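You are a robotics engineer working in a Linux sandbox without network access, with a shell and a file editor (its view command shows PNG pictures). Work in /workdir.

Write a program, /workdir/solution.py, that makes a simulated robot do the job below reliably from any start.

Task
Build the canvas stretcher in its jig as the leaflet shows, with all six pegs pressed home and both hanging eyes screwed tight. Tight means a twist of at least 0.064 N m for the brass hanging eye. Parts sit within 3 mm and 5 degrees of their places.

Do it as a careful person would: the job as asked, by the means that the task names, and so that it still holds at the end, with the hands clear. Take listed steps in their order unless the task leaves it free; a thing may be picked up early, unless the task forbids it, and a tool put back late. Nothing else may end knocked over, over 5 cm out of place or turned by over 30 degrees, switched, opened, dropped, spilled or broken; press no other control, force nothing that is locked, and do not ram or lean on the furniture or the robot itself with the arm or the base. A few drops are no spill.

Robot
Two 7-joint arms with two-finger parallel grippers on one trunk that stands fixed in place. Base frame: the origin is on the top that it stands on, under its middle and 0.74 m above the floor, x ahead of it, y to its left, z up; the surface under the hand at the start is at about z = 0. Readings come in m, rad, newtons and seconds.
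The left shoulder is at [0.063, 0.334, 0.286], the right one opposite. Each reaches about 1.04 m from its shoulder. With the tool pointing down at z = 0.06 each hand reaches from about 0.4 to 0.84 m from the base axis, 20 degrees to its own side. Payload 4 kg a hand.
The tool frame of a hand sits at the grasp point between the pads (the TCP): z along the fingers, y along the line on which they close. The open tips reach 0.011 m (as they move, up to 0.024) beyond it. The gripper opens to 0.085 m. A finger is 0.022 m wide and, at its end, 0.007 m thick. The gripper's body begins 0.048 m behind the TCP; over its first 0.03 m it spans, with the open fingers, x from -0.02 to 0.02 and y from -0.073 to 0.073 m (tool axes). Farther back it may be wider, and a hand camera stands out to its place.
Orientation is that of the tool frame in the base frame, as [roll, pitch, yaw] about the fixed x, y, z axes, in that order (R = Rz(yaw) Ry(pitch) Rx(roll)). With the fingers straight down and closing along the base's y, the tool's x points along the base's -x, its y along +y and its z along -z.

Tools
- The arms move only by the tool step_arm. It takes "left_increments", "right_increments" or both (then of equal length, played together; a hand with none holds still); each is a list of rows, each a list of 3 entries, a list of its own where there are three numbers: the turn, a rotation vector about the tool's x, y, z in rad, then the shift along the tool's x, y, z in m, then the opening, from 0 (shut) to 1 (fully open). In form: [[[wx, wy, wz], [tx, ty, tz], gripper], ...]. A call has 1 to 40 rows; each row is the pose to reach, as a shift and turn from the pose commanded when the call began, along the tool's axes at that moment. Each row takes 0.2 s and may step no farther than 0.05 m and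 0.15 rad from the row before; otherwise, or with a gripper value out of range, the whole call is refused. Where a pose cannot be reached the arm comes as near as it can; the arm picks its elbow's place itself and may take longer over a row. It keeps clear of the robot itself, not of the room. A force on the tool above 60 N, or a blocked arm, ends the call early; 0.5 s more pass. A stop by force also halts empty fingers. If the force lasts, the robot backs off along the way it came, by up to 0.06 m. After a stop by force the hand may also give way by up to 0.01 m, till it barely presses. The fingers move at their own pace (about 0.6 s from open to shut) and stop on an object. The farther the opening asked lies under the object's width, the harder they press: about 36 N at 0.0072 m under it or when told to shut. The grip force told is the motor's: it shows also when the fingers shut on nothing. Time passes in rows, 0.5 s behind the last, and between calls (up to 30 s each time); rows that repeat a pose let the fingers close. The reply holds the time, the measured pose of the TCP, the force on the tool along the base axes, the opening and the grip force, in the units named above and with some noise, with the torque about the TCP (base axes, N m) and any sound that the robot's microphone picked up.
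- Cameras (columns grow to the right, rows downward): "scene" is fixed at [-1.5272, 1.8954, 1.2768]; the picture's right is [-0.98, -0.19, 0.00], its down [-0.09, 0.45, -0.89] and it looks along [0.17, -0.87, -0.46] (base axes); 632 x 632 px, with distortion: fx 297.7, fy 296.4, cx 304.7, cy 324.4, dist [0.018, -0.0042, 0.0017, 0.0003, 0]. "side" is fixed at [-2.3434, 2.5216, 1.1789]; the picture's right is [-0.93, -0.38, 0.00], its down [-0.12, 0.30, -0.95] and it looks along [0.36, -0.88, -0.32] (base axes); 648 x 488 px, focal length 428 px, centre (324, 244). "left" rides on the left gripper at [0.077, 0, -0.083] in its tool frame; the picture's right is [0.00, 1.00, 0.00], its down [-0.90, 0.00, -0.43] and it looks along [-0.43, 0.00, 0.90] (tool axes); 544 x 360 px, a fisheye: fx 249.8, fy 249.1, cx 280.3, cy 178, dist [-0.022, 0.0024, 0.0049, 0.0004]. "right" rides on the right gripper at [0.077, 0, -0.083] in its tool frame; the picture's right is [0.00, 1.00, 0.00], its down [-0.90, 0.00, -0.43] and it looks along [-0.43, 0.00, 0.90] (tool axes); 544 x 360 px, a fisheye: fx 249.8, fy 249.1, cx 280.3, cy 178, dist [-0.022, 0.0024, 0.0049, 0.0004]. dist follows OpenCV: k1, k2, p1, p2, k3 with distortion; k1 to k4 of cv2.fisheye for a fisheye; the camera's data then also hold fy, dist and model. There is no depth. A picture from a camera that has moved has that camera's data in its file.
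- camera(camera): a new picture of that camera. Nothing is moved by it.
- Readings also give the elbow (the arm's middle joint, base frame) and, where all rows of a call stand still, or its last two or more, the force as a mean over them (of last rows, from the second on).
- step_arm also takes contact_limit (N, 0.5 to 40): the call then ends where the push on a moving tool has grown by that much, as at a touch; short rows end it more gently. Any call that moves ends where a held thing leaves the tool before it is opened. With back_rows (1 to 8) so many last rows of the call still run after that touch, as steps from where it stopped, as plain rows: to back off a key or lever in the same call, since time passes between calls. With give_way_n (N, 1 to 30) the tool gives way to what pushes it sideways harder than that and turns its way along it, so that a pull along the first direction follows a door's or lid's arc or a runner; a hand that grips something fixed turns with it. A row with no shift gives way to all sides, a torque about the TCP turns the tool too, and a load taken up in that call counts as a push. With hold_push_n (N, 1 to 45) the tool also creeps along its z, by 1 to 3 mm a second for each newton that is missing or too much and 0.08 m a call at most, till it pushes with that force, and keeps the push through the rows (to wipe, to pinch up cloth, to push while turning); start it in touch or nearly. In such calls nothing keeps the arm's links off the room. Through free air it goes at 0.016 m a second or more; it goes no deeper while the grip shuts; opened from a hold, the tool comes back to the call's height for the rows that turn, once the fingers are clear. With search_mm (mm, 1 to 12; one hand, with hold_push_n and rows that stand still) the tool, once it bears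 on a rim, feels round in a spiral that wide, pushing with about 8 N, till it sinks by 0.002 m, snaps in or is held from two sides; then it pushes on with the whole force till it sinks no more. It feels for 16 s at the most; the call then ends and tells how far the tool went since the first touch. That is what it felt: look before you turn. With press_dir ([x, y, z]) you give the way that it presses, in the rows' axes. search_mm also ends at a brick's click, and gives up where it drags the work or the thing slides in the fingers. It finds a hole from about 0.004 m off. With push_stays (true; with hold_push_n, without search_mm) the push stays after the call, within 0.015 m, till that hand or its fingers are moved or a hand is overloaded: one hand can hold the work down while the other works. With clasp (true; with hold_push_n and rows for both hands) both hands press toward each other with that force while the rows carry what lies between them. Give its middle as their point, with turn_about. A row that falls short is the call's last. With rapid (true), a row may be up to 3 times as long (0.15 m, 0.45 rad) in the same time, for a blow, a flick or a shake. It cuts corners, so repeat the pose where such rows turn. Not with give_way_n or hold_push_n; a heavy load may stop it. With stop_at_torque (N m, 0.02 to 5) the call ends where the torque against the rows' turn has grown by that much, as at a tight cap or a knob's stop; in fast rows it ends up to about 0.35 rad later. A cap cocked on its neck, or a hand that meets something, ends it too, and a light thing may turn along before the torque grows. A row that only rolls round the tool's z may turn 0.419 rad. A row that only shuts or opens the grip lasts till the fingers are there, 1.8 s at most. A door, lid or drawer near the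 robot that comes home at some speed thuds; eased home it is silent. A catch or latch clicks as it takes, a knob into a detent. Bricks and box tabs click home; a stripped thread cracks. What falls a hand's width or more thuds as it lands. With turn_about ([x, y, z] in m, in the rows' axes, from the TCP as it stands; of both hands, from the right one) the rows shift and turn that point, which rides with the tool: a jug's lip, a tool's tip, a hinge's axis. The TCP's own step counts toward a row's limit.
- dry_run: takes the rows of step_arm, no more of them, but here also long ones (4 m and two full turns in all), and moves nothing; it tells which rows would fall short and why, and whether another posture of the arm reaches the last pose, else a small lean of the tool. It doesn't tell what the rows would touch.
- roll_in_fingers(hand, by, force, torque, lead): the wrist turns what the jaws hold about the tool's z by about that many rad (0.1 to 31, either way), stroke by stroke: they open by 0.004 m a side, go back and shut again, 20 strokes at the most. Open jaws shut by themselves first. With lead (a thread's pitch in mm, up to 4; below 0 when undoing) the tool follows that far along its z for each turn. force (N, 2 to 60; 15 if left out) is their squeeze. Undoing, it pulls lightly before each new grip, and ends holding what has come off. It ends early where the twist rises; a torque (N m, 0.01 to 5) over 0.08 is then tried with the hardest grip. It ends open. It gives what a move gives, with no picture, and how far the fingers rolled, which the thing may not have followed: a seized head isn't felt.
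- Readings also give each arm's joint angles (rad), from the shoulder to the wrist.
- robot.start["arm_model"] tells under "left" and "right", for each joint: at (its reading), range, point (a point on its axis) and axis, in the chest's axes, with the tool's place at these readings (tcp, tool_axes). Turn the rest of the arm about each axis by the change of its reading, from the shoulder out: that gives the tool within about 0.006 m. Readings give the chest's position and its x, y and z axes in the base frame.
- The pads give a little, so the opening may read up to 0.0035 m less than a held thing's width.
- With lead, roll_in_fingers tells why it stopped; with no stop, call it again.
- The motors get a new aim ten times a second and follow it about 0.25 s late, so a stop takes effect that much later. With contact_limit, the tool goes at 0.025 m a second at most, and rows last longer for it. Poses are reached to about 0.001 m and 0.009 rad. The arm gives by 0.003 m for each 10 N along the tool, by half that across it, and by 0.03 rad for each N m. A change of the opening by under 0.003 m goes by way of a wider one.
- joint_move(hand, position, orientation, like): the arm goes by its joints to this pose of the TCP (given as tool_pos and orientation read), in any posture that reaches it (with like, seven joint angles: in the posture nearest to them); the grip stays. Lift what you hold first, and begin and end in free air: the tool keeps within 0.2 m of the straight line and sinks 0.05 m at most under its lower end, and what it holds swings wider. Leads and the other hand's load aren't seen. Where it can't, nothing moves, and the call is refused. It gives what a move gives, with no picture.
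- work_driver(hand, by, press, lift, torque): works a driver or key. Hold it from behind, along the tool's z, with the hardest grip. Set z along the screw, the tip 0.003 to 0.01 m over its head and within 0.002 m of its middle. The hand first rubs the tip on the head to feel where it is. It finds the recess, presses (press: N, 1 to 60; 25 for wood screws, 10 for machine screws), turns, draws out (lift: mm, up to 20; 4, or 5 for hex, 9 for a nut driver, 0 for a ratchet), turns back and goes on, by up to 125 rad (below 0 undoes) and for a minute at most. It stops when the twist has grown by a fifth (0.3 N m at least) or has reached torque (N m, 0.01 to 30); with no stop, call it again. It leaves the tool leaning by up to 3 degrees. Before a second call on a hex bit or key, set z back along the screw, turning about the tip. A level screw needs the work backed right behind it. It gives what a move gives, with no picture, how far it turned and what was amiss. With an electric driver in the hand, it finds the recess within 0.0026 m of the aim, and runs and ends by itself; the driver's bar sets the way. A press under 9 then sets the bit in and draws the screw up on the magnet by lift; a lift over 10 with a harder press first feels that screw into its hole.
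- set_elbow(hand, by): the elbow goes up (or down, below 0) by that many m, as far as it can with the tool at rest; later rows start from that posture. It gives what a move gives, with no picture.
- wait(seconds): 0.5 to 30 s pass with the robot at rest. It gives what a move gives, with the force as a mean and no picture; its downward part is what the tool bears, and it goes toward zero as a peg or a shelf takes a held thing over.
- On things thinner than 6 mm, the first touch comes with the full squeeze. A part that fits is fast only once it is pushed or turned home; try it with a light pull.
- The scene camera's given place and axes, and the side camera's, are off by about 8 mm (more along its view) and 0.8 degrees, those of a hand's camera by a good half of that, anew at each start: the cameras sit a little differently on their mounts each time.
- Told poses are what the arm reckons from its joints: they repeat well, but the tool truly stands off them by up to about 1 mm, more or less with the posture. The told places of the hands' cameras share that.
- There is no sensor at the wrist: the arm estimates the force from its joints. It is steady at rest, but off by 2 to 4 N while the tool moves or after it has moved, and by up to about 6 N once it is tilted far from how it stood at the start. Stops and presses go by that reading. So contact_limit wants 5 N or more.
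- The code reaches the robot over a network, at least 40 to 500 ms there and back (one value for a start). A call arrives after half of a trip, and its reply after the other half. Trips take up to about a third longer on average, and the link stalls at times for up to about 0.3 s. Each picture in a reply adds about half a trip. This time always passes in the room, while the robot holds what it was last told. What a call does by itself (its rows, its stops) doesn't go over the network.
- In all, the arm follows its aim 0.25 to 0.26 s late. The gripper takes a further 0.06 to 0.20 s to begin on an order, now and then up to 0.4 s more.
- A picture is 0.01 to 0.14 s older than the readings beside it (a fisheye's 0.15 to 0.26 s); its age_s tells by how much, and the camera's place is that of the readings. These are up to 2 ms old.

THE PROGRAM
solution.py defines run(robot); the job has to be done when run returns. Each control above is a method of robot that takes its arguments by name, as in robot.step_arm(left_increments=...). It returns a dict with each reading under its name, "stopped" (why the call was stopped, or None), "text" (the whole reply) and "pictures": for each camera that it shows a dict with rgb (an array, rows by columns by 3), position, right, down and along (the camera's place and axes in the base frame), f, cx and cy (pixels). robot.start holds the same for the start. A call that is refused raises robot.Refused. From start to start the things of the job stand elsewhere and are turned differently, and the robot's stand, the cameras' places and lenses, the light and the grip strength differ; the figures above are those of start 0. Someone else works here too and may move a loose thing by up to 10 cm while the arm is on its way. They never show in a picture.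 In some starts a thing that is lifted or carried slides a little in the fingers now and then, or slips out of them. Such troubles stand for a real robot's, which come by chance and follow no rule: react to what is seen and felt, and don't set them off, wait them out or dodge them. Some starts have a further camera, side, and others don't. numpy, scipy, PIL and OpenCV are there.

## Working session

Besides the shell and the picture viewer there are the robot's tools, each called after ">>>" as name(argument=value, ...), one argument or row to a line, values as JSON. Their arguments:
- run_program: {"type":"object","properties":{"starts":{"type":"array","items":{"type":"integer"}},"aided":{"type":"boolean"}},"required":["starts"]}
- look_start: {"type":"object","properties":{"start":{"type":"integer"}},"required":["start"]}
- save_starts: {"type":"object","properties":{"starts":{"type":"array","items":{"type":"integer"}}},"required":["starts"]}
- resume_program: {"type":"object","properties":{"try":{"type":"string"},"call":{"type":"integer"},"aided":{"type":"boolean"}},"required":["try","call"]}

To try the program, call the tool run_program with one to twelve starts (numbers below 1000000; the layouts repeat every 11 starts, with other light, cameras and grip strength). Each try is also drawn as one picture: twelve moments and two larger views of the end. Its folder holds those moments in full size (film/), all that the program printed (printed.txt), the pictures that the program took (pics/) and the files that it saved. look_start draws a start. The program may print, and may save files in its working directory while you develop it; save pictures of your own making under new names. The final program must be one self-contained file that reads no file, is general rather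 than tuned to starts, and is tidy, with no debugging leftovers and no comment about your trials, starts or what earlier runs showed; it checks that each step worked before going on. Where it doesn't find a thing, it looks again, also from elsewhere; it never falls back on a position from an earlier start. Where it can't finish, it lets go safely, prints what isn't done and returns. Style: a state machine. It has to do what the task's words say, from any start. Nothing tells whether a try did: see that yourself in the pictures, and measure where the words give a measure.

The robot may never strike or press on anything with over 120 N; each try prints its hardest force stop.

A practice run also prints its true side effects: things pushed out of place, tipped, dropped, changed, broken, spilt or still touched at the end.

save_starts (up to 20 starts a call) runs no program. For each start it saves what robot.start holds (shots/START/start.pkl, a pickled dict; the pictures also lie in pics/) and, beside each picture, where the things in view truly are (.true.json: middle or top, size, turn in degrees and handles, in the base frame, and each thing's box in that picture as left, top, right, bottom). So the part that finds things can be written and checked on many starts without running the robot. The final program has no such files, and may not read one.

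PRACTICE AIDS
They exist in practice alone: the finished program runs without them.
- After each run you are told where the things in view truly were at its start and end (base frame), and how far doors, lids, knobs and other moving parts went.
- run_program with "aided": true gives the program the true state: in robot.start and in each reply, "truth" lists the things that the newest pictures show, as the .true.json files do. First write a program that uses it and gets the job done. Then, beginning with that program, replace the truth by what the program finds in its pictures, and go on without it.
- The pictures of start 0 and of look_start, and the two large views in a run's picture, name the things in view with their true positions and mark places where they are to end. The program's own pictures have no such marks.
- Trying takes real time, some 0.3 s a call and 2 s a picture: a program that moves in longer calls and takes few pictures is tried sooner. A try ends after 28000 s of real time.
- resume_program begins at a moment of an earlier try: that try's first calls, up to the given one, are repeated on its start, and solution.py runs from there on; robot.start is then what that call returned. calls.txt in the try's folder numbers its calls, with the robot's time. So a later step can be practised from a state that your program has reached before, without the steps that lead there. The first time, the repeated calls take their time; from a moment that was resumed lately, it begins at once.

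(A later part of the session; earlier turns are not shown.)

```bash
cd /workdir; cat dev/s3_camera.py dev/s4_shapes.py
```

```text
# ------------------------------------------------------------------------------------- pictures

MOUNT = along((0.077, 0, -0.083), (-0.43, 0, 0.903), Y) @ turn(np.pi / 2 * Z)
LENS_FIELD = 59 * DEG
BENCH_TINT = (-0.06, 0.13)


def ramp(values, low, high):
    return np.clip((values - low) / (high - low), 0, 1)


def viewpoint(target, reach, yaw, slant):
    """The tool pose whose camera looks at the target from this far, slanted from straight down."""
    attitude = turn(yaw * Z) @ turn((25.5 * DEG - slant) * Y) @ turn(np.pi * Y)
    camera = attitude @ MOUNT
    return moved(attitude, target - reach * camera[:3, 2] - camera[:3, 3])


def colour_cast(tints):
    """The tint that grey has in a camera's pictures, told by the green bench top."""
    green = tints[:, 1] - 3 * tints[:, 0]
    bench = np.median(tints[green > np.percentile(green, 85)], 0)
    for _ in range(5):
        bench = np.median(tints[np.linalg.norm(tints - bench, axis=1) < 0.05], 0)
    return bench - np.float32(BENCH_TINT)


def disc(width):
    return cv2.getStructuringElement(cv2.MORPH_ELLIPSE, (width, width))


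def matte(rgb, rough):
    """A rough mask made true to the picture: a pixel on its rim is a mix of the colours on both sides."""
    core = cv2.morphologyEx(np.float32(rough > 0.5), cv2.MORPH_OPEN, disc(3))
    near = cv2.dilate(core, disc(7))
    inner, outer = (cv2.GaussianBlur(rgb * weights[..., None], (13, 13), 1.3)
                    / (cv2.GaussianBlur(weights, (13, 13), 1.3)[..., None] + 1e-12)
                    for weights in (cv2.GaussianBlur(core, (7, 7), 1.3) ** 6, 1 - near))
    share = ((rgb - outer) * (inner - outer)).sum(-1) / (((inner - outer) ** 2).sum(-1) + 1)
    redder = np.log((rgb[..., 0] + 8) / (rgb[..., 1] + 8) * (outer[..., 1] + 8) / (outer[..., 0] + 8))
    return np.maximum(near * np.clip(share, 0, ramp(redder, 0.02, 0.15)), cv2.erode(core, disc(5)))


def material_maps(rgb, light, tints):
    """How much each pixel looks like each material. Tints are log(red / green), log(green / blue)."""
    red, yellow = tints[..., 0], tints[..., 1]
    peg = ramp(np.minimum(red - 0.6 * yellow - 0.11, red - 0.2), -0.04, 0.04)
    glare = ramp(light, 5.45, 5.53)
    grey = ramp(np.hypot(red, yellow - 0.02), 0.11, 0.06)
    gold = cv2.GaussianBlur(yellow + 0.3 * red, (0, 0), 0.6)
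    thin_gold = cv2.morphologyEx(gold, cv2.MORPH_TOPHAT, disc(13))
    return {"wood": np.maximum(ramp(np.minimum(red + 0.02, yellow - 0.16), -0.02, 0.03) * (1 - peg), glare),
            "plate": grey * (1 - glare), "paper": ramp(red - yellow, -0.13, -0.07) * ramp(light, 4.3, 4.7),
            "bright": np.exp(light - 5), "green": -5 * red, "peg": matte(np.float32(rgb), peg),
            "brass": ramp(thin_gold, 0.04, 0.24) * (1 - cv2.dilate(peg, np.ones((3, 3))))}


class View:
    """One picture of a hand's fisheye camera, with the place that it was taken from."""

    def __init__(self, picture, arm, blockers):
        """blockers: balls (x, y, z, radius in the base frame) that stand for the robot's body."""
        self.rgb, self.arm, self.tool, self.gap = picture["rgb"], arm, arm.pose, arm.gap
        self.focal, self.middle = np.array([picture["f"], picture["fy"]]), np.array([picture["cx"], picture["cy"]])
        self.lens = np.r_[picture["dist"][::-1], 1]
        self.correct(arm.camera_fix)
        self.free = self.free_pixels(blockers)
        logs = np.log(cv2.GaussianBlur(self.rgb.astype(np.float32), (0, 0), 0.6) + 8)
        self.light = logs[..., :2].mean(2)
        if arm.cast is None:
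            arm.cast = colour_cast(-np.diff(logs)[self.free > 0])
        self.maps = material_maps(self.rgb, self.light, -np.diff(logs) - arm.cast)

    def correct(self, fix):
        self.pose = self.tool @ MOUNT @ frame(fix[:3]) @ turn(fix[3:])
        self.eye = self.pose[:3, 3]

    def project(self, points):
        local = (points - self.eye) @ self.pose[:3, :3]
        aside = np.hypot(local[..., 0], local[..., 1]) + 1e-12
        off_axis = np.minimum(np.arctan2(aside, local[..., 2]), 1.5)
        spread = off_axis * np.polyval(self.lens, off_axis ** 2) / aside
        return local[..., :2] * spread[..., None] * self.focal + self.middle

    def rays(self, pixels):
        flat = (pixels - self.middle) / self.focal
        spread = off_axis = np.linalg.norm(flat, axis=-1, keepdims=True) + 1e-12
        for _ in range(6):
            off_axis = spread / np.polyval(self.lens, np.minimum(off_axis, 1.5) ** 2)
        return np.concatenate([flat * np.sin(off_axis) / spread, np.cos(off_axis)], -1) @ self.pose[:3, :3].T

    def sample(self, image, points):
        """The image's values at these points, which come as an array of rows by columns by 3."""
        pixels = self.project(points).astype(np.float32)
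        return cv2.remap(image, pixels[..., 0], pixels[..., 1], cv2.INTER_LINEAR)

    def slopes(self, pose, points):
        """Pixels of points that are given in the pose's axes, and how a small shift and turn of the pose moves them."""
        nudges = np.concatenate([np.broadcast_to(np.eye(3), (len(points), 3, 3)), np.cross(np.eye(3), points[:, None])], 1)
        pixels = self.project(apply(pose, points))
        return pixels, (self.project(apply(pose, points[:, None] + 1e-5 * nudges)) - pixels[:, None]) / 1e-5

    def shows(self, points, boxes=()):
        """Which of the points are in the picture, with neither the robot nor a box in front of them."""
        return (self.sample(self.free, points[None])[0] > 0.99) & ~self.hidden(points, boxes)

    def hidden(self, points, boxes):
        return np.any([np.zeros(points.shape[:-1], bool)] + [box.hides(self.eye, points) for box in boxes], 0)

    def in_front_of(self, point, reach, boxes):
        """Those of the boxes that may hide something within reach of the point."""
        return [box for box in boxes if box.hides(self.eye, point, reach)]

    def free_pixels(self, blockers):
        """1 where the picture shows the room, 0 where it shows the robot or the lens's rim."""
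        free = np.zeros(self.rgb.shape[:2], np.uint8)
        cv2.circle(free, np.int32(self.middle), int(LENS_FIELD * self.focal[0]), 1, -1)
        tip = tip_reach(self.gap)
        for side in (-1, 1):
            inner = side * self.gap / 2
            links = [slab(self.tool, (-0.0115, 0.0115), (inner, inner + side * 0.009), (tip - 0.04, tip)),
                     slab(self.tool, (-0.014, 0.014), (inner + side * 0.004, inner + side * 0.015), (tip - 0.05, tip - 0.012)),
                     slab(self.tool, (-0.02, 0.02), (inner - side * 0.002, side * 0.07), (tip - 0.075, tip - 0.04)),
                     slab(self.tool, (-0.03, 0.03), (0, side * 0.07), (-0.08, -0.06))]
            for link in links:
                cv2.fillConvexPoly(free, cv2.convexHull(np.int32(self.project(link.corners()))), 0)
        rim = np.array([compass(yaw) for yaw in np.arange(0, 360, 30) * DEG])
        for *centre, radius in blockers:
            away = centre - self.eye
            if angle(away, self.pose[:3, 2]) < LENS_FIELD + np.arcsin(min(1, radius / np.linalg.norm(away))):
                outline = apply(along(centre, away, self.pose[:3, 0] + 1e-3), radius * rim)
                cv2.fillConvexPoly(free, cv2.convexHull(np.int32(self.project(outline))), 0)
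        return cv2.erode(free, np.ones((5, 5)), borderValue=0).astype(np.float32)


def floor_points(low, high, height, cell):
    """A level grid of points; its rows run along x, its columns along y."""
    xs, ys = np.meshgrid(np.arange(low[0], high[0], cell), np.arange(low[1], high[1], cell), indexing="ij")
    return np.dstack([xs, ys, np.full_like(xs, height)])


def track_texture(views):
    """Spots on the bench that three or more of the views show: their pixels in each view, or NaN."""
    spots = np.array([view.eye - view.pose[:3, 2] * view.eye[2] / view.pose[2, 2] for view in views])
    points = floor_points(spots.min(0) - 0.12, spots.max(0) + 0.12, 0.006, 0.001)
    maps, masks = [], []
    for view in views:
        light = view.sample(view.light, points)
        detail = cv2.GaussianBlur(light, (0, 0), 0.8) - cv2.GaussianBlur(light, (0, 0), 8)
        maps.append(np.uint8(np.clip(128 + 300 * detail, 0, 255)))
        usable = (view.sample(view.free, points) > 0.99) & (unit(view.eye - points)[..., 2] > 0.6)
        masks.append(cv2.erode(np.uint8(usable), np.ones((19, 19)), borderValue=0))
    tracks, flow = [], dict(winSize=(15, 15), maxLevel=2)
    for first, mask in zip(maps, masks):
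        corners = cv2.goodFeaturesToTrack(first, 200, 0.01, 12, mask=mask, blockSize=7)
        if corners is None:
            continue
        pixels = []
        for view, other, usable in zip(views, maps, masks):
            there = cv2.calcOpticalFlowPyrLK(first, other, corners, None, **flow)[0]
            back = cv2.calcOpticalFlowPyrLK(other, first, there, None, **flow)[0]
            cells = there[:, 0, ::-1]
            good = usable[tuple(np.clip(np.int32(cells), 0, np.array(usable.shape) - 1).T)] > 0
            good &= np.linalg.norm(back - corners, axis=2)[:, 0] < 0.5
            found = view.project(points[0, 0] + 0.001 * cells @ np.eye(3)[:2])
            pixels.append(np.where(good[:, None], found, np.nan))
        tracks.append(pixels)
    tracks = np.concatenate(tracks, 1) if tracks else np.zeros((len(views), 0, 2))
    return tracks[:, np.isfinite(tracks[..., 0]).sum(0) >= 3]


def meeting_points(eyes, rays, weights):
    """For each column of rays (views by points by 3), the point that is nearest to them all."""
    across = (np.eye(3) - rays[..., None] * rays[..., None, :]) * weights[..., None, None]
    pull = np.einsum("vnij,vj->ni", across, eyes)
    return np.linalg.solve(across.sum(0) + 1e-9 * np.eye(3), pull[..., None])[..., 0]


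def calibrate(views, fix):
    """How the camera truly sits on its mount: the shift and turn that make the views agree with
    each other and with the bench top at z = 0. None if they show too little to tell."""
    for first_scale in (3, 1):
        tracks = track_texture(views)
        weights = seen = np.isfinite(tracks[..., 0]) * 1.0
        if len(seen[0]) < 60:
            return None
        local = [view.rays(np.nan_to_num(pixels)) @ view.pose[:3, :3] for view, pixels in zip(views, tracks)]

        def misses(fix):
            for view in views:
                view.correct(fix)
            eyes = np.array([view.eye for view in views])
            rays = np.array([ray @ view.pose[:3, :3].T for view, ray in zip(views, local)])
            points = meeting_points(eyes, rays, weights)
            return (unit(points - eyes[:, None]) - rays) * views[0].focal[0], points[:, 2]

        def residuals(fix):
            errors, heights = misses(fix)
            return np.r_[(errors * np.sqrt(weights)[..., None]).ravel(), 150 * heights * on_bench, fix * 100]

        on_bench = 0
        for scale in (first_scale, 1, 0.7, 0.5, 0.5):
            fix = least_squares(residuals, fix, x_scale=0.001, max_nfev=4).x
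            errors, heights = misses(fix)
            weights = seen / (1 + (errors ** 2).sum(-1) / scale ** 2) ** 2
            agreed = weights.sum(0) > 1.8
            if agreed.sum() < 40:
                return None
            lowest = heights[agreed & (heights < np.percentile(heights[agreed], 20) + 0.003)]
            on_bench = agreed & (np.abs(heights - np.median(lowest)) < 0.002) & (first_scale == 1)
    return fix


# ------------------------------------------------------------------------------------- the parts

BAR_HEIGHT, PLATE_TOP, FENCE_TOP = 0.018, 0.017, 0.025
FRAME_TOP = PLATE_TOP + BAR_HEIGHT
SPAN_X, SPAN_Y = 0.0985, 0.1365
HOLE_RADIUS, PILOT_RADIUS = 0.005, 0.002


def edge(start, end, height, drop=0.0):
    """Samples of a level edge whose face lies on its left: rows of point, outward direction, and
    how far the wall below the edge drops if that wall has the face's colour."""
    start, end = np.array([*start, height]), np.array([*end, height])
    count = int(np.linalg.norm(end - start) / 0.009) + 2
    shares = (np.arange(count) + 1) / (count + 1)
    return np.c_[start + np.outer(shares, end - start), np.tile([*np.cross(unit(end - start), Z), drop], (count, 1))]


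def rectangle(xs, ys, height, drop=0.0):
    corners = [(xs[0], ys[0]), (xs[1], ys[0]), (xs[1], ys[1]), (xs[0], ys[1])]
    return np.vstack([edge(corners[i - 1], corners[i], height, drop) for i in range(4)])


def rim(x, y, height, radius):
    ring = np.array([compass(yaw) for yaw in np.arange(0, 360, 22.5) * DEG])
    return np.c_[[x, y, height] + radius * ring, -ring, np.zeros(len(ring))]


def framed(xs, ys, band):
    """A pattern for the coarse search: the material inside the rectangle, none in a band round it."""
    before, after = np.array([-band, -0.003]), np.array([0.003, band])
    return [(*xs, *ys, 1.0), (*(xs[0] + before), *ys, -0.15), (*(xs[1] + after), *ys, -0.15),
            (*xs, *(ys[0] + before), -0.3), (*xs, *(ys[1] + after), -0.3)]


@dataclass(eq=False)
class Kind:
    """The shape of a thing in its own axes."""
    name: str
    material: str
    solids: list = field(default_factory=list)      # x, y and z ranges of the boxes that hold it
    pattern: list = None                            # x range, y range and weight of patches, from above
    outline: np.ndarray = None                      # samples of its edges
    balls: np.ndarray = None                        # balls that fill it; a small part's tip is its origin
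    hold: float = 0.0                               # how far from its tip a small part is gripped
    width: float = 0.0                              # its width between the jaws

    @property
    def size(self):
        return np.ptp(self.solids[0], axis=1)


def bar_kind(name, length, width, holes, notches=()):
    x, y = length / 2, width / 2
    stops = [-x, *notches, x]
    heights = itertools.cycle([BAR_HEIGHT / 2, BAR_HEIGHT] if notches else [BAR_HEIGHT])
    spans = list(zip(stops, stops[1:], heights))
    edges = [edge((a, -y), (b, -y), z) for a, b, z in spans] + [edge((b, y), (a, y), z) for a, b, z in spans]
    edges += [edge((x, -y), (x, y), spans[0][2]), edge((-x, y), (-x, -y), spans[0][2])]
    edges += [rim(at, 0, spans[0][2], radius) for at, radius in holes]
    balls = grid(np.linspace(0.008 - x, x - 0.008, 14), (0.008 - y, y - 0.008), [BAR_HEIGHT / 2], [0.011])
    return Kind(name, "wood", [((-x, x), (-y, y), (0, BAR_HEIGHT))], framed((-x, x), (-y, y), 0.012),
                np.vstack(edges), balls, width=width)


def jig_kind():
    fences = [((0.1153, 0.1288), (0.104, 0.1669)), ((0.06, 0.1288), (0.1534, 0.1669)), ((0.07, 0.0817), (0.0706, 0.095))]
    drop = FENCE_TOP - PLATE_TOP
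    corner = [(0.1288, 0.104), (0.1153, 0.104), (0.1153, 0.1534), (0.06, 0.1534), (0.06, 0.1669)]
    quarter = np.vstack([rectangle(*fences[2], FENCE_TOP, drop)]
                        + [edge(b, a, FENCE_TOP, drop) for a, b in zip(corner, corner[1:])])
    signs = grid((-1, 1), (-1, 1))
    solids = [((-0.132, 0.132), (-0.17, 0.17), (0, PLATE_TOP))]
    solids += [(sx * np.array(xs), sy * np.array(ys), (0, FENCE_TOP)) for sx, sy in signs for xs, ys in fences]
    pattern = [(*sorted(xs), *sorted(ys), -0.04) for xs, ys, _ in solids[1:]]
    pattern += [(*patch[:4], patch[4] if patch[4] > 0 else patch[4] / 2) for patch in framed(*solids[0][:2], 0.018)]
    return Kind("jig", "plate", solids, pattern, np.vstack([quarter * [sx, sy, 1, sx, sy, 1, 1] for sx, sy in signs]))


def peg_board_kind():
    block, top = ((-0.11, 0.11), (-0.05, 0.05)), 0.026
    holes = [rim(x, y, top, 0.0025 if x > 0.05 else 0.0055) for x in (-0.085, -0.035, 0.015, 0.085) for y in (-0.025, 0.025)]
    return Kind("peg board", "wood", [(*block, (0, top)), ((-0.12, 0.14), (-0.06, 0.19), (0, 0.006))],
                framed(*block, 0.015), np.vstack([rectangle(*block, top), *holes]))


def ring_of_balls(radius, height, ball, count):
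    return [(*(radius * compass(yaw))[:2], height, ball) for yaw in np.arange(count) * 2 * np.pi / count]


def peg_kind():
    balls = [(0, 0, z, 0.00475) for z in np.arange(0.006, 0.018, 0.0028)] + ring_of_balls(0.0018, 0.0022, 0.0022, 6)
    for z, ball in ((0.018, 0.002), (0.0208, 0.003), (0.0237, 0.003), (0.0265, 0.002)):
        balls += ring_of_balls(0.008 - ball, z, ball, 14)
    return Kind("peg", "peg", [((-0.008, 0.008), (-0.008, 0.008), (0, 0.0285))],
                balls=np.array(balls + [(0, 0, 0.0223, 0.0062)]), hold=0.0223, width=0.016)


def eye_kind():
    balls = [(0, 0, z, 0.0018) for z in np.arange(0.0018, 0.017, 0.0018)] + ring_of_balls(0.0035, 0.0145, 0.0015, 10)
    balls += [(x, 0, 0.027 + y, r) for x, y, _, r in ring_of_balls(0.0093, 0, 0.0017, 32)]
    return Kind("eye", "brass", [((-0.011, 0.011), (-0.003, 0.003), (0, 0.038))],
                balls=np.array(balls), hold=0.027, width=0.022)


END_HOLES = [(-SPAN_X, HOLE_RADIUS), (SPAN_X, HOLE_RADIUS)]
LONG_BAR = bar_kind("long bar", 0.305, 0.032, [(x, HOLE_RADIUS) for x in (-SPAN_Y, 0, SPAN_Y)], (-0.1205, -0.012, 0.012, 0.1205))
SHORT_BAR = bar_kind("short bar", 0.229, 0.032, END_HOLES + [(0, PILOT_RADIUS)])
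BRACE = bar_kind("brace", 0.229, 0.024, END_HOLES)
JIG, PEG_BOARD, PEG, EYE = jig_kind(), peg_board_kind(), peg_kind(), eye_kind()
LEAFLET = Kind("leaflet", "paper", pattern=[(0, 0.018, -0.21, 0.21, 1), (-0.025, 0, -0.24, 0.24, -1),
                                            (0, 0.009, -0.24, -0.21, -0.1), (0, 0.009, 0.21, 0.24, -0.1)])


@dataclass(eq=False)
class Thing:
    kind: Kind
    pose: np.ndarray
    quality: float = 1.0

    @property
    def boxes(self):
        return [slab(self.pose, *spans) for spans in self.kind.solids]

    @property
    def centre(self):
        return apply(self.pose, np.mean(self.kind.solids[0], 1))

    @property
    def balls(self):
        return np.c_[apply(self.pose, self.kind.balls[:, :3]), self.kind.balls[:, 3]]

    def carried(self, pose):
        """The thing in the base frame, if its own pose is given in the axes of this pose."""
        return Thing(self.kind, pose @ self.pose, self.quality)
```

```bash
cd /workdir; cat dev/s5_finders.py dev/s6_scene.py
```

```text
# ------------------------------------------------------------------------------------- finding things

CELL = 0.003
BENCH = ((-0.03, -0.69), (0.75, 0.58))
HALF_TURN = np.arange(-90, 90, 2) * DEG


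def springs(millimetres, degrees, anchor=np.eye(4)):
    """What holds a fit to its start: how far it may well shift along and turn about the axes of
    the anchor, which is a frame in the thing's own axes."""
    axes, origin = anchor[:3, :3].T, anchor[:3, 3]
    to_anchor = np.block([[axes, -axes @ np.cross(np.eye(3), origin)], [np.zeros((3, 3)), axes]])
    return to_anchor * 2.5 / np.r_[np.multiply(millimetres, 0.001), np.multiply(degrees, DEG)][:, None]


FREE = springs((80, 80, 80), (45, 45, 45))
LYING = springs((80, 80, 80), (1.5, 45, 45))
ON_BENCH = springs((80, 80, 0.8), (0.15, 0.15, 45))
NUDGED = springs((4, 4, 5), (0.1, 0.1, 0.7))


def mosaic(views, material, height, covered=(), unseen=0.0):
    """The bench from above: from -0.5 to 0.5, how well the views agree that the material is at this height."""
    points = floor_points(*BENCH, height, CELL)
    total = weights = 0
    for view in views:
        weight = view.sample(view.free, points) * ramp(unit(view.eye - points)[..., 2], 0.45, 0.9) ** 2
        total, weights = total + weight * (view.sample(view.maps[material], points) - 0.5), weights + weight
    shares = (total + 0.002 * unseen) / (weights + 0.002)
    for box in covered:
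        shares[box.distance(points) < 0.003] = -0.5
    return np.float32(shares)


def peaks(scores, spacing, least, count):
    """The cells of the highest local maxima."""
    cells, kept = np.argwhere((scores == maximum_filter(scores, spacing)) & (scores > least)), []
    for cell in cells[np.argsort(-scores[tuple(cells.T)])]:
        if len(kept) < count and all(np.abs(cell - other).max() > spacing / 2 for other in kept):
            kept.append(cell)
    return kept


def rough_places(shares, kind, yaws, count, least=0.45):
    """Where the kind's pattern fits the mosaic best: level poses on the bench."""
    reach = int(np.linalg.norm(np.abs(kind.pattern)[:, :4].reshape(-1, 2, 2).max(2), axis=1).max() / CELL) + 1
    around = floor_points([-reach * CELL] * 2, [(reach + 0.5) * CELL] * 2, 0, CELL)
    scores = []
    for yaw in yaws:
        x, y, _ = (around @ turn(yaw * Z)[:3, :3]).transpose(2, 0, 1)
        patches = [(ramp(np.minimum.reduce([x - x0, x1 - x, y - y0, y1 - y]), -CELL / 2, CELL / 2), weight)
                   for x0, x1, y0, y1, weight in kind.pattern]
        kernel = sum(weight * patch / patch.sum() for patch, weight in patches)
        scores.append(cv2.filter2D(shares, -1, np.float32(kernel), borderType=cv2.BORDER_REPLICATE))
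    turns = np.argmax(scores, 0)
    return [level(*(BENCH[0] + CELL * cell), 0, yaws[turns[tuple(cell)]])
            for cell in peaks(np.max(scores, 0), 9, least, count)]


def improve(pose, start, slopes, misses, stiffness):
    """One least squares step of the pose; the springs hold it to the start pose."""
    back = inverse(pose) @ start
    slopes = np.vstack([*slopes, stiffness])
    misses = np.concatenate([*misses, stiffness @ np.r_[back[:3, 3], rotvec_of(back[:3, :3])]])
    step = np.linalg.lstsq(slopes, misses, rcond=None)[0]
    step /= max(1, np.linalg.norm(step[:3]) / 0.005, np.linalg.norm(step[3:]) / 0.25)
    return pose @ frame(step[:3]) @ turn(step[3:])


def edge_misses(view, outline, pose, shade, reach, boxes):
    """For the edge samples that the view shows: their index, how many pixels off the picture has
    the edge, the slopes of that, and how clear the edge is."""
    points, outward = outline[:, :3].copy(), outline[:, 3:6]
    sight = unit(apply(inverse(pose), view.eye) - points)
    points[:, 2] -= outline[:, 6] * ((sight * outward).sum(1) > 0)
    index = np.flatnonzero((sight[:, 2] > 0.35) & view.shows(apply(pose, points + 0.002 * outward), boxes)
                           & view.shows(apply(pose, points - 0.002 * outward)))
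    if not len(index):
        return index, np.zeros(0), np.zeros((0, 6)), np.zeros(0)
    points, outward = points[index], outward[index]
    pixels, slopes = view.slopes(pose, points)
    tangent = unit(np.einsum("ni,nij->nj", np.cross(Z, outward), slopes[:, :3]))
    normal = tangent[:, ::-1] * [1, -1]
    scale = np.einsum("ni,nij,nj->n", outward, slopes[:, :3], normal)
    normal *= np.sign(scale)[:, None]
    span = max(2.0, reach * np.median(np.abs(scale)))
    steps = np.arange(-np.ceil(span) - 1, np.ceil(span) + 1.1, 0.25)
    across = np.float32(pixels[:, None] + steps[:, None] * normal[:, None])
    profile = gaussian_filter1d(cv2.remap(view.maps[shade], across[..., 0], across[..., 1], cv2.INTER_LINEAR), 3, 1)
    fall, steps = profile[:, :-8] - profile[:, 8:], steps[4:-4]
    best = (fall * np.exp(-0.5 * (steps / span) ** 2)).argmax(1)
    near = np.maximum(fall - 0.6 * fall[np.arange(len(fall)), best, None], 0) * (np.abs(steps - steps[best, None]) < 1.6)
    misses = near @ steps / (near.sum(1) + 1e-9)
    return index, misses, np.einsum("nij,nj->ni", slopes, normal), ramp(fall[np.arange(len(fall)), best], 0.02, 0.12)


def fit_edges(views, outline, start, stiffness, shade="bright", reach=0.006, boxes=()):
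    """The pose near the start at which the outline lies on the edges in the views, and for each
    sample the share of the views showing it that agree (NaN if none shows it)."""
    pose = start
    for reach in reach * np.array([1, 1, 0.7, 0.5, 0.3, 0.2, 0.2]):
        found = [edge_misses(view, outline, pose, shade, reach, boxes) for view in views]
        index, misses, slopes, clear = (np.concatenate(column) for column in zip(*found))
        weights = np.sqrt(clear / (1 + (misses / max(0.6, 500 * reach)) ** 2))
        pose = improve(pose, start, [slopes * weights[:, None]], [misses * weights], stiffness)
    agree = np.bincount(index, (np.abs(misses) < 1.2) & (clear > 0.3), len(outline))
    shown = np.bincount(index, minlength=len(outline))
    return pose, np.where(shown, agree / np.maximum(shown, 1), np.nan)


def fit_thing(views, kind, start, stiffness=FREE, least_shown=0.5, **options):
    """The thing as fitted to the views; its quality is the share of its outline that they confirm."""
    shade = "green" if kind is JIG else "bright"
    pose, agreement = fit_edges(views, kind.outline, start, stiffness, shade, **options)
    return Thing(kind, pose, np.nansum(agreement) / max(np.isfinite(agreement).sum(), least_shown * len(agreement)))


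def best_of(things, least):
    best = max(things, key=lambda thing: thing.quality, default=None)
    return best if best and best.quality >= least else None


def find_leaflet(views):
    """The middle of the leaflet's lower edge, x toward the wall."""
    places = rough_places(mosaic(views, "paper", 0.003), LEAFLET, np.arange(-20, 21, 2) * DEG, 1, 0.5)
    return places[0] if places else None


def find_jig(views, last_seen=None, boxes=()):
    places = rough_places(mosaic(views, "plate", PLATE_TOP), JIG, HALF_TURN, 4, 0.15)
    fits = [fit_thing(views, JIG, pose, ON_BENCH, reach=0.008) for pose in places]
    if last_seen:
        fits.append(fit_thing(views, JIG, last_seen.pose, ON_BENCH, boxes=boxes))
    return best_of(fits, 0.5)


def find_peg_board(views, covered):
    places = rough_places(mosaic(views, "wood", 0.026, covered), PEG_BOARD, HALF_TURN, 2)
    return best_of([fit_thing(views, PEG_BOARD, pose @ turn(half * Z), ON_BENCH) for pose in places for half in (0, np.pi)], 0.6)


def overlap(a, b):
    spine = apply(a.pose, grid(np.linspace(-0.4, 0.4, 9) * a.kind.size[0], [0], [BAR_HEIGHT / 2]))
    return (b.boxes[0].distance(spine) < 0.004).mean() > 0.4


def find_bars(views, covered, kinds):
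    """The bars of these kinds that lie about, the best fitted first."""
    shares = mosaic(views, "wood", 0.016, covered)
    bars = []
    for kind in kinds:
        for pose in rough_places(shares, kind, HALF_TURN, 12):
            rough = Thing(kind, moved(pose, 0.004 * Z))
            if not any(bar.quality > 0.93 and overlap(rough, bar) for bar in bars):
                bars.append(fit_thing(views, kind, rough.pose, LYING, least_shown=0.8))
    found = []
    for bar in sorted(bars, key=lambda bar: -bar.quality):
        if bar.quality > 0.65 and not any(overlap(bar, other) for other in found):
            found.append(bar)
    return found


def window(view, point, reach):
    """The pixels (rows by columns by 2) of the picture within reach of the point."""
    half = int(reach * view.focal[0] / np.linalg.norm(point - view.eye)) + 3
    steps = np.arange(-half, half + 1)
    return np.float32(np.dstack(np.meshgrid(steps, steps)) + np.round(view.project(point)))


def crop(image, pixels):
    return cv2.remap(image, pixels[..., 0], pixels[..., 1], cv2.INTER_NEAREST)


def silhouette(view, balls, pixels):
    """How many pixels outside the image of the balls each pixel lies, and which ball is nearest."""
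    centres = view.project(balls[:, :3]).astype(np.float32)
    radii = balls[:, 3] * view.focal[0] / np.linalg.norm(balls[:, :3] - view.eye, axis=1)
    outside = np.hypot(pixels[..., :1] - centres[:, 0], pixels[..., 1:] - centres[:, 1]) - np.float32(radii)
    return outside.min(-1), outside.argmin(-1)


def contrast(outside, scale, weights=1.0):
    """Weights that compare a silhouette with a band round it; scale is in pixels per metre."""
    inside = ramp(outside, 0.5, -0.5) * weights
    band = ramp(outside, 1, 2) * (outside < 2 + 0.003 * scale) * weights
    return np.float32(inside / (inside.sum() + 1) - band / (band.sum() + 1))


def resting_attitudes(kind):
    """Ways in which a small part may stand or lie, each with its middle at the origin."""
    if kind is PEG:
        tilts = [(0, 1, 360), (180, 1, 360), (45, 8, 360), (88, 18, 360)]
    else:
        tilts = [(0, 6, 180), (92, 24, 360)]
    return [turn(yaw * Z) @ turn(tilt * DEG * X) @ frame(-kind.size[2] / 2 * Z)
            for tilt, count, span in tilts for yaw in np.arange(count) * span * DEG / count]


def rough_parts(views, kind, spot, reach, count):
    """The poses near the spot at which the part's silhouette suits the views best."""
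    across = np.arange(-reach, reach + 1e-6, 0.002)
    places = grid(spot[0] + across, spot[1] + across, np.arange(0.004, 0.056, 0.0025))
    attitudes = resting_attitudes(kind)
    scores = np.zeros((len(attitudes), len(places)))
    for view in views:
        small = window(view, spot, kind.size[2] / 2 + 0.006)
        large = window(view, spot, kind.size[2] / 2 + reach + 0.035)
        shares = crop(view.maps[kind.material], large)
        lookup = np.float32(view.project(places) - view.project(spot) + len(large) // 2).reshape(len(across), -1, 2)
        for score, attitude in zip(scores, attitudes):
            outside, _ = silhouette(view, Thing(kind, moved(attitude, spot)).balls, small)
            response = cv2.filter2D(shares, -1, contrast(outside, view.focal[0] / np.linalg.norm(spot - view.eye)))
            score += cv2.remap(response, lookup[..., 0], lookup[..., 1], cv2.INTER_LINEAR).ravel()
    return [moved(attitudes[i], places[scores[i].argmax()]) for i in np.argsort(-scores.max(1))[:count]]


def silhouette_misses(view, part, blur, boxes):
    """Slopes and misses of the pixels along the part's outline, and how well the view confirms it."""
    balls, pixels = part.balls, window(view, part.centre, part.kind.size[2] / 2 + 0.008)
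    fronts = balls[:, :3] + balls[:, 3:] * unit(view.eye - balls[:, :3])
    shown = np.flatnonzero(~view.hidden(fronts, boxes))
    if len(shown) < len(balls) / 4:
        return np.zeros((0, 6)), np.zeros(0), np.nan
    outside, nearest = silhouette(view, balls[shown], pixels)
    nearest = shown[nearest]
    depths = np.linalg.norm(fronts - view.eye, axis=1)[nearest, None]
    usable = crop(view.free, pixels) * ~view.hidden(view.eye + depths * view.rays(pixels), boxes)
    shares = crop(view.maps[part.kind.material], pixels)
    quality = (contrast(outside, view.focal[0] / depths.mean(), usable) * shares).sum()
    rim = (np.abs(outside) < 3 * blur) & (usable > 0)
    centres, slopes = view.slopes(part.pose, part.kind.balls[:, :3])
    expected = 1 / (1 + np.exp(1.7 * outside[rim] / blur))
    misses = cv2.GaussianBlur(shares, (0, 0), 0.8 * blur)[rim] - expected
    trust = np.where(misses > 0, 1 / np.sqrt(1 + (misses / 0.4) ** 2), 1)
    swell = trust * 1.7 / blur * expected * (1 - expected)
    slopes = swell[:, None] * np.einsum("nij,nj->ni", slopes[nearest[rim]], unit(pixels[rim] - centres[nearest[rim]]))
    both = np.c_[slopes, trust * misses]
    both -= np.outer(swell, swell @ both) / (swell @ swell + 1e-9)     # a fatter or thinner image tells nothing
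    return both[:, :6], both[:, 6], quality if usable[outside < 0].mean() > 0.3 else np.nan


def fit_part(views, kind, start, stiffness=FREE, boxes=()):
    """The small part as fitted to the views; its quality is how well it stands out in them."""
    pose, covers = start, [view.in_front_of(Thing(kind, start).centre, 0.025, boxes) for view in views]
    for blur in (2, 2, 1.4, 1.4, 1, 1, 1, 1):
        slopes, misses, qualities = zip(*[silhouette_misses(view, Thing(kind, pose), blur, cover)
                                          for view, cover in zip(views, covers)])
        pose = improve(pose, start, slopes, misses, stiffness)
    return Thing(kind, pose, np.nansum(qualities) / max(np.isfinite(qualities).sum(), min(2, len(views))))


def find_part(views, kind, spot, boxes, reach=0.012):
    """The part of this kind near the spot, from the four views that show it nearest."""
    views = [view for view in views if view.shows(spot[None] + 0.008 * Z, boxes)[0]]
    views = sorted(views, key=lambda view: np.linalg.norm(view.eye - spot) / unit(view.eye - spot)[2])[:4]
    if len(views) < 2:
        return None
    return best_of([fit_part(views, kind, pose, boxes=boxes) for pose in rough_parts(views, kind, spot, reach, 3)], 0.0)


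def part_spots(views, kind, covered, count):
    """Places where something has the colour of this kind of part."""
    heights = np.array([0.006, 0.018, 0.03, 0.042])
    layers = np.array([cv2.GaussianBlur(mosaic(views, kind.material, height, covered, -0.5), (0, 0), kind.size[0] / 3 / CELL)
                       for height in heights]) + 0.5
    return [np.r_[BENCH[0] + CELL * cell, heights[layers[:, cell[0], cell[1]].argmax()]]
            for cell in peaks(layers.max(0), 9, 0.12, count)]


# ------------------------------------------------------------------------------------- the scene

LEAFLET_LEAN, LEAFLET_HALF_WIDTH = 30.5 * DEG, 0.22
SHANK = {PEG: 0.016, EYE: 0.013}        # how deep a part's tip is in its hole at the end
SET_IN = {PEG: 0.008, EYE: 0.008}       # how deep it goes in without force

SURE = 0.55                             # the quality from which a fitted small part is believed

# The places of the parts in the jig's axes, in the leaflet's order.
SEATS = ([Thing(LONG_BAR, level(x, 0, PLATE_TOP, np.pi / 2)) for x in (-SPAN_X, SPAN_X)]
         + [Thing(SHORT_BAR, level(0, y, PLATE_TOP)) for y in (SPAN_Y, -SPAN_Y)]
         + [Thing(BRACE, level(0, 0, PLATE_TOP))]
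         + [Thing(PEG, level(x, y, FRAME_TOP - SHANK[PEG])) for y in (SPAN_Y, 0, -SPAN_Y) for x in (-SPAN_X, SPAN_X)]
         + [Thing(EYE, level(0, y, FRAME_TOP - SHANK[EYE])) for y in (SPAN_Y, -SPAN_Y)])
BAR_SEATS, HOLES = SEATS[:5], SEATS[5:]


class Scene:
    """What is known of the bench: the room, the jig with what sits in it, and the loose things."""

    def __init__(self):
        self.leaflet = self.jig = self.board = None
        self.loose = []
        self.hints = []         # what may be a small part, but did not show well
        self.filled = {}        # seat -> the thing in it, in the jig's axes
        self.done = set()       # seats whose bar lies home, whose peg is pressed or whose eye is tight

    def place(self, seat):
        return seat.carried(self.jig.pose)

    def free_seats(self, kind):
        return [seat for seat in SEATS if seat.kind is kind and seat not in self.filled]

    def room(self):
        """The leaning leaflet, the shelf above it and the wall behind it."""
        if self.leaflet is None:
            return []
        front = self.leaflet[0, 3]
        return [slab(self.leaflet @ turn(LEAFLET_LEAN * Y), (0, 0.2), (-LEAFLET_HALF_WIDTH, LEAFLET_HALF_WIDTH), (0, 0.31)),
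                slab(np.eye(4), (front - 0.015, 1), (-2, 2), (0.62, 0.7)),
                slab(np.eye(4), (front + 0.21, 1), (-2, 2), (0, 1))]

    def leaflet_cover(self):
        """The part of the bench that the leaflet takes up or hides."""
        return [slab(self.leaflet, (0, 0.3), (-LEAFLET_HALF_WIDTH, LEAFLET_HALF_WIDTH), (0, 0.3))]

    def boxes(self, *without):
        """Everything that is in the way, but for these things or seats."""
        things = [thing for thing in (self.jig, self.board, *self.loose) if thing and thing not in without]
        things += [thing.carried(self.jig.pose) for seat, thing in self.filled.items() if seat not in without]
        return self.room() + [box for thing in things for box in thing.boxes]

    def fill(self, seat, thing):
        self.filled[seat] = thing.carried(inverse(self.jig.pose))

    def empty(self, seat):
        self.filled.pop(seat, None)
        self.done.discard(seat)

    def forget(self, thing):
        self.loose, self.hints = ([other for other in things if other is not thing] for things in (self.loose, self.hints))

    def seen_again(self, view, thing, listed):
        """The loose thing as a view from just above shows it; its height is taken as known."""
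        boxes, upright = self.boxes(listed), inverse(thing.pose) @ frame(thing.centre)
        if thing.kind in SHANK:
            seen = fit_part([view], thing.kind, thing.pose, springs((4, 4, 0.4), (0.1, 0.1, 6), upright), boxes)
        else:
            seen = fit_thing([view], thing.kind, thing.pose, springs((8, 8, 1), (0.3, 0.3, 3), upright), 0.2, boxes=boxes)
        if np.linalg.norm(seen.centre - thing.centre) > 0.008 or seen.quality < 0.45:
            raise (Trouble if thing.kind in SHANK else Surprise)(f"the {thing.kind.name} is no longer where it was")
        return seen

    def bar_in(self, views, seat):
        """The bar that the views show lying home in the seat, or None."""
        place = self.place(seat)
        above = [box for other in BAR_SEATS if other in self.filled and seat.kind is LONG_BAR and other.kind is not LONG_BAR
                 for box in self.place(other).boxes]
        heads = [box for hole in HOLES if hole in self.filled for box in self.place(hole).boxes]
        bar = fit_thing(views, seat.kind, place.pose, LYING, 0.25, reach=0.004, boxes=above + heads)
        off = np.abs(bar.boxes[0].corners() - place.boxes[0].corners()).max()
        return bar if bar.quality > 0.55 and off < 0.0045 else None

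    def part_in(self, views, hole):
        """The peg or eye that the views show standing in the hole, or None."""
        place, boxes = self.place(hole), self.boxes(hole)
        starts = [place.pose @ level(0, 0, 0.002, yaw) for yaw in ([0] if hole.kind is PEG else np.arange(0, 180, 30) * DEG)]
        upright = springs((5, 5, 10), (3, 3, 60))
        part = best_of([fit_part(views, hole.kind, start, upright, boxes) for start in starts], 0.5)
        if part is None:
            return None
        *aside, proud = apply(inverse(place.pose), apply(part.pose, SHANK[hole.kind] * Z)) - SHANK[hole.kind] * Z
        return part if np.hypot(*aside) < 0.005 and -0.004 < proud < 0.013 and part.pose[2, 2] > 0.95 else None

    def note_leaflet(self, views):
        leaflet = find_leaflet(views)
        if leaflet is not None:
            self.leaflet = leaflet

    def read(self, views):
        """Finds everything anew in the views of a survey."""
        self.note_leaflet(views)
        if self.leaflet is None:
            raise Surprise("the leaflet is not to be seen")
        jig = find_jig(views, self.jig, [] if self.jig is None else self.boxes(self.jig, *self.loose))
        if jig is None:
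            raise Surprise("the jig is not to be seen")
        self.jig, self.loose, self.hints = jig, [], []
        self.board = find_peg_board(views, self.leaflet_cover())
        self.read_seats(views)
        missing = [kind for kind in (LONG_BAR, SHORT_BAR, BRACE) if self.free_seats(kind)]
        covered = self.leaflet_cover() + (self.board.boxes[:1] if self.board else [])
        self.loose = find_bars(views, covered + [self.place(seat).boxes[0] for seat in self.filled], missing)
        for kind in (PEG, EYE):
            for part in self.loose_parts(views, kind) if self.free_seats(kind) else ():
                (self.loose if part.quality > SURE else self.hints).append(part)

    def read_seats(self, views):
        for seat in BAR_SEATS[::-1]:
            if self.bar_in(views, seat):
                self.filled[seat] = seat
                self.done.add(seat)
            elif not any(hole in self.done for hole in HOLES):
                self.empty(seat)
        for hole in HOLES if all(seat in self.filled for seat in BAR_SEATS) else ():
            part = self.part_in(views, hole)
            if part:
                self.fill(hole, part)
            elif hole not in self.done:
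                self.empty(hole)

    def loose_parts(self, views, kind):
        """What looks like a part of this kind and sits in no hole."""
        boxes, parts = self.boxes(*[thing for thing in self.loose if thing.kind is kind]), []
        taken = [self.place(seat).centre for seat in self.filled if seat.kind is kind]
        for spot in part_spots(views, kind, self.leaflet_cover(), 12):
            part = find_part(views, kind, spot, boxes)
            if part and part.quality > 0.35 and all(np.linalg.norm(part.centre - other) > 0.014 for other in taken):
                parts.append(part)
                taken.append(part.centre)
        return parts

    def follow(self, views, covers=()):
        """Takes up small shifts of the jig and the peg board that the views show."""
        for thing in filter(None, (self.jig, self.board)):
            boxes = self.boxes(thing) + list(covers)
            outline = apply(thing.pose, thing.kind.outline[:, :3])
            near = [view.shows(outline, boxes) & (unit(view.eye - outline)[:, 2] > 0.5) for view in views]
            if np.any(near, 0).mean() > 0.2:
                fit = fit_thing(views, thing.kind, thing.pose, NUDGED, 0.1, boxes=boxes)
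                if fit.quality < 0.45:
                    raise Surprise(f"the {thing.kind.name} is no longer where it was")
                thing.pose = level(*fit.pose[:2, 3], 0, heading(fit.pose[:3, 0]))

    def hole_in(self, view, hole, covers=()):
        """Where this very view shows the mouth of the hole."""
        seat = min(BAR_SEATS[2:], key=lambda seat: distance(seat.pose, hole.pose))
        bar = fit_thing([view], seat.kind, self.place(seat).pose, springs((3, 3, 1), (0.2, 0.2, 1)), 0.1,
                        reach=0.005, boxes=self.boxes(self.jig, *BAR_SEATS) + list(covers))
        if bar.quality < 0.45:
            raise Surprise("the frame is no longer where it was")
        return apply(bar.pose @ inverse(seat.pose), [*hole.pose[:2, 3], FRAME_TOP])
```

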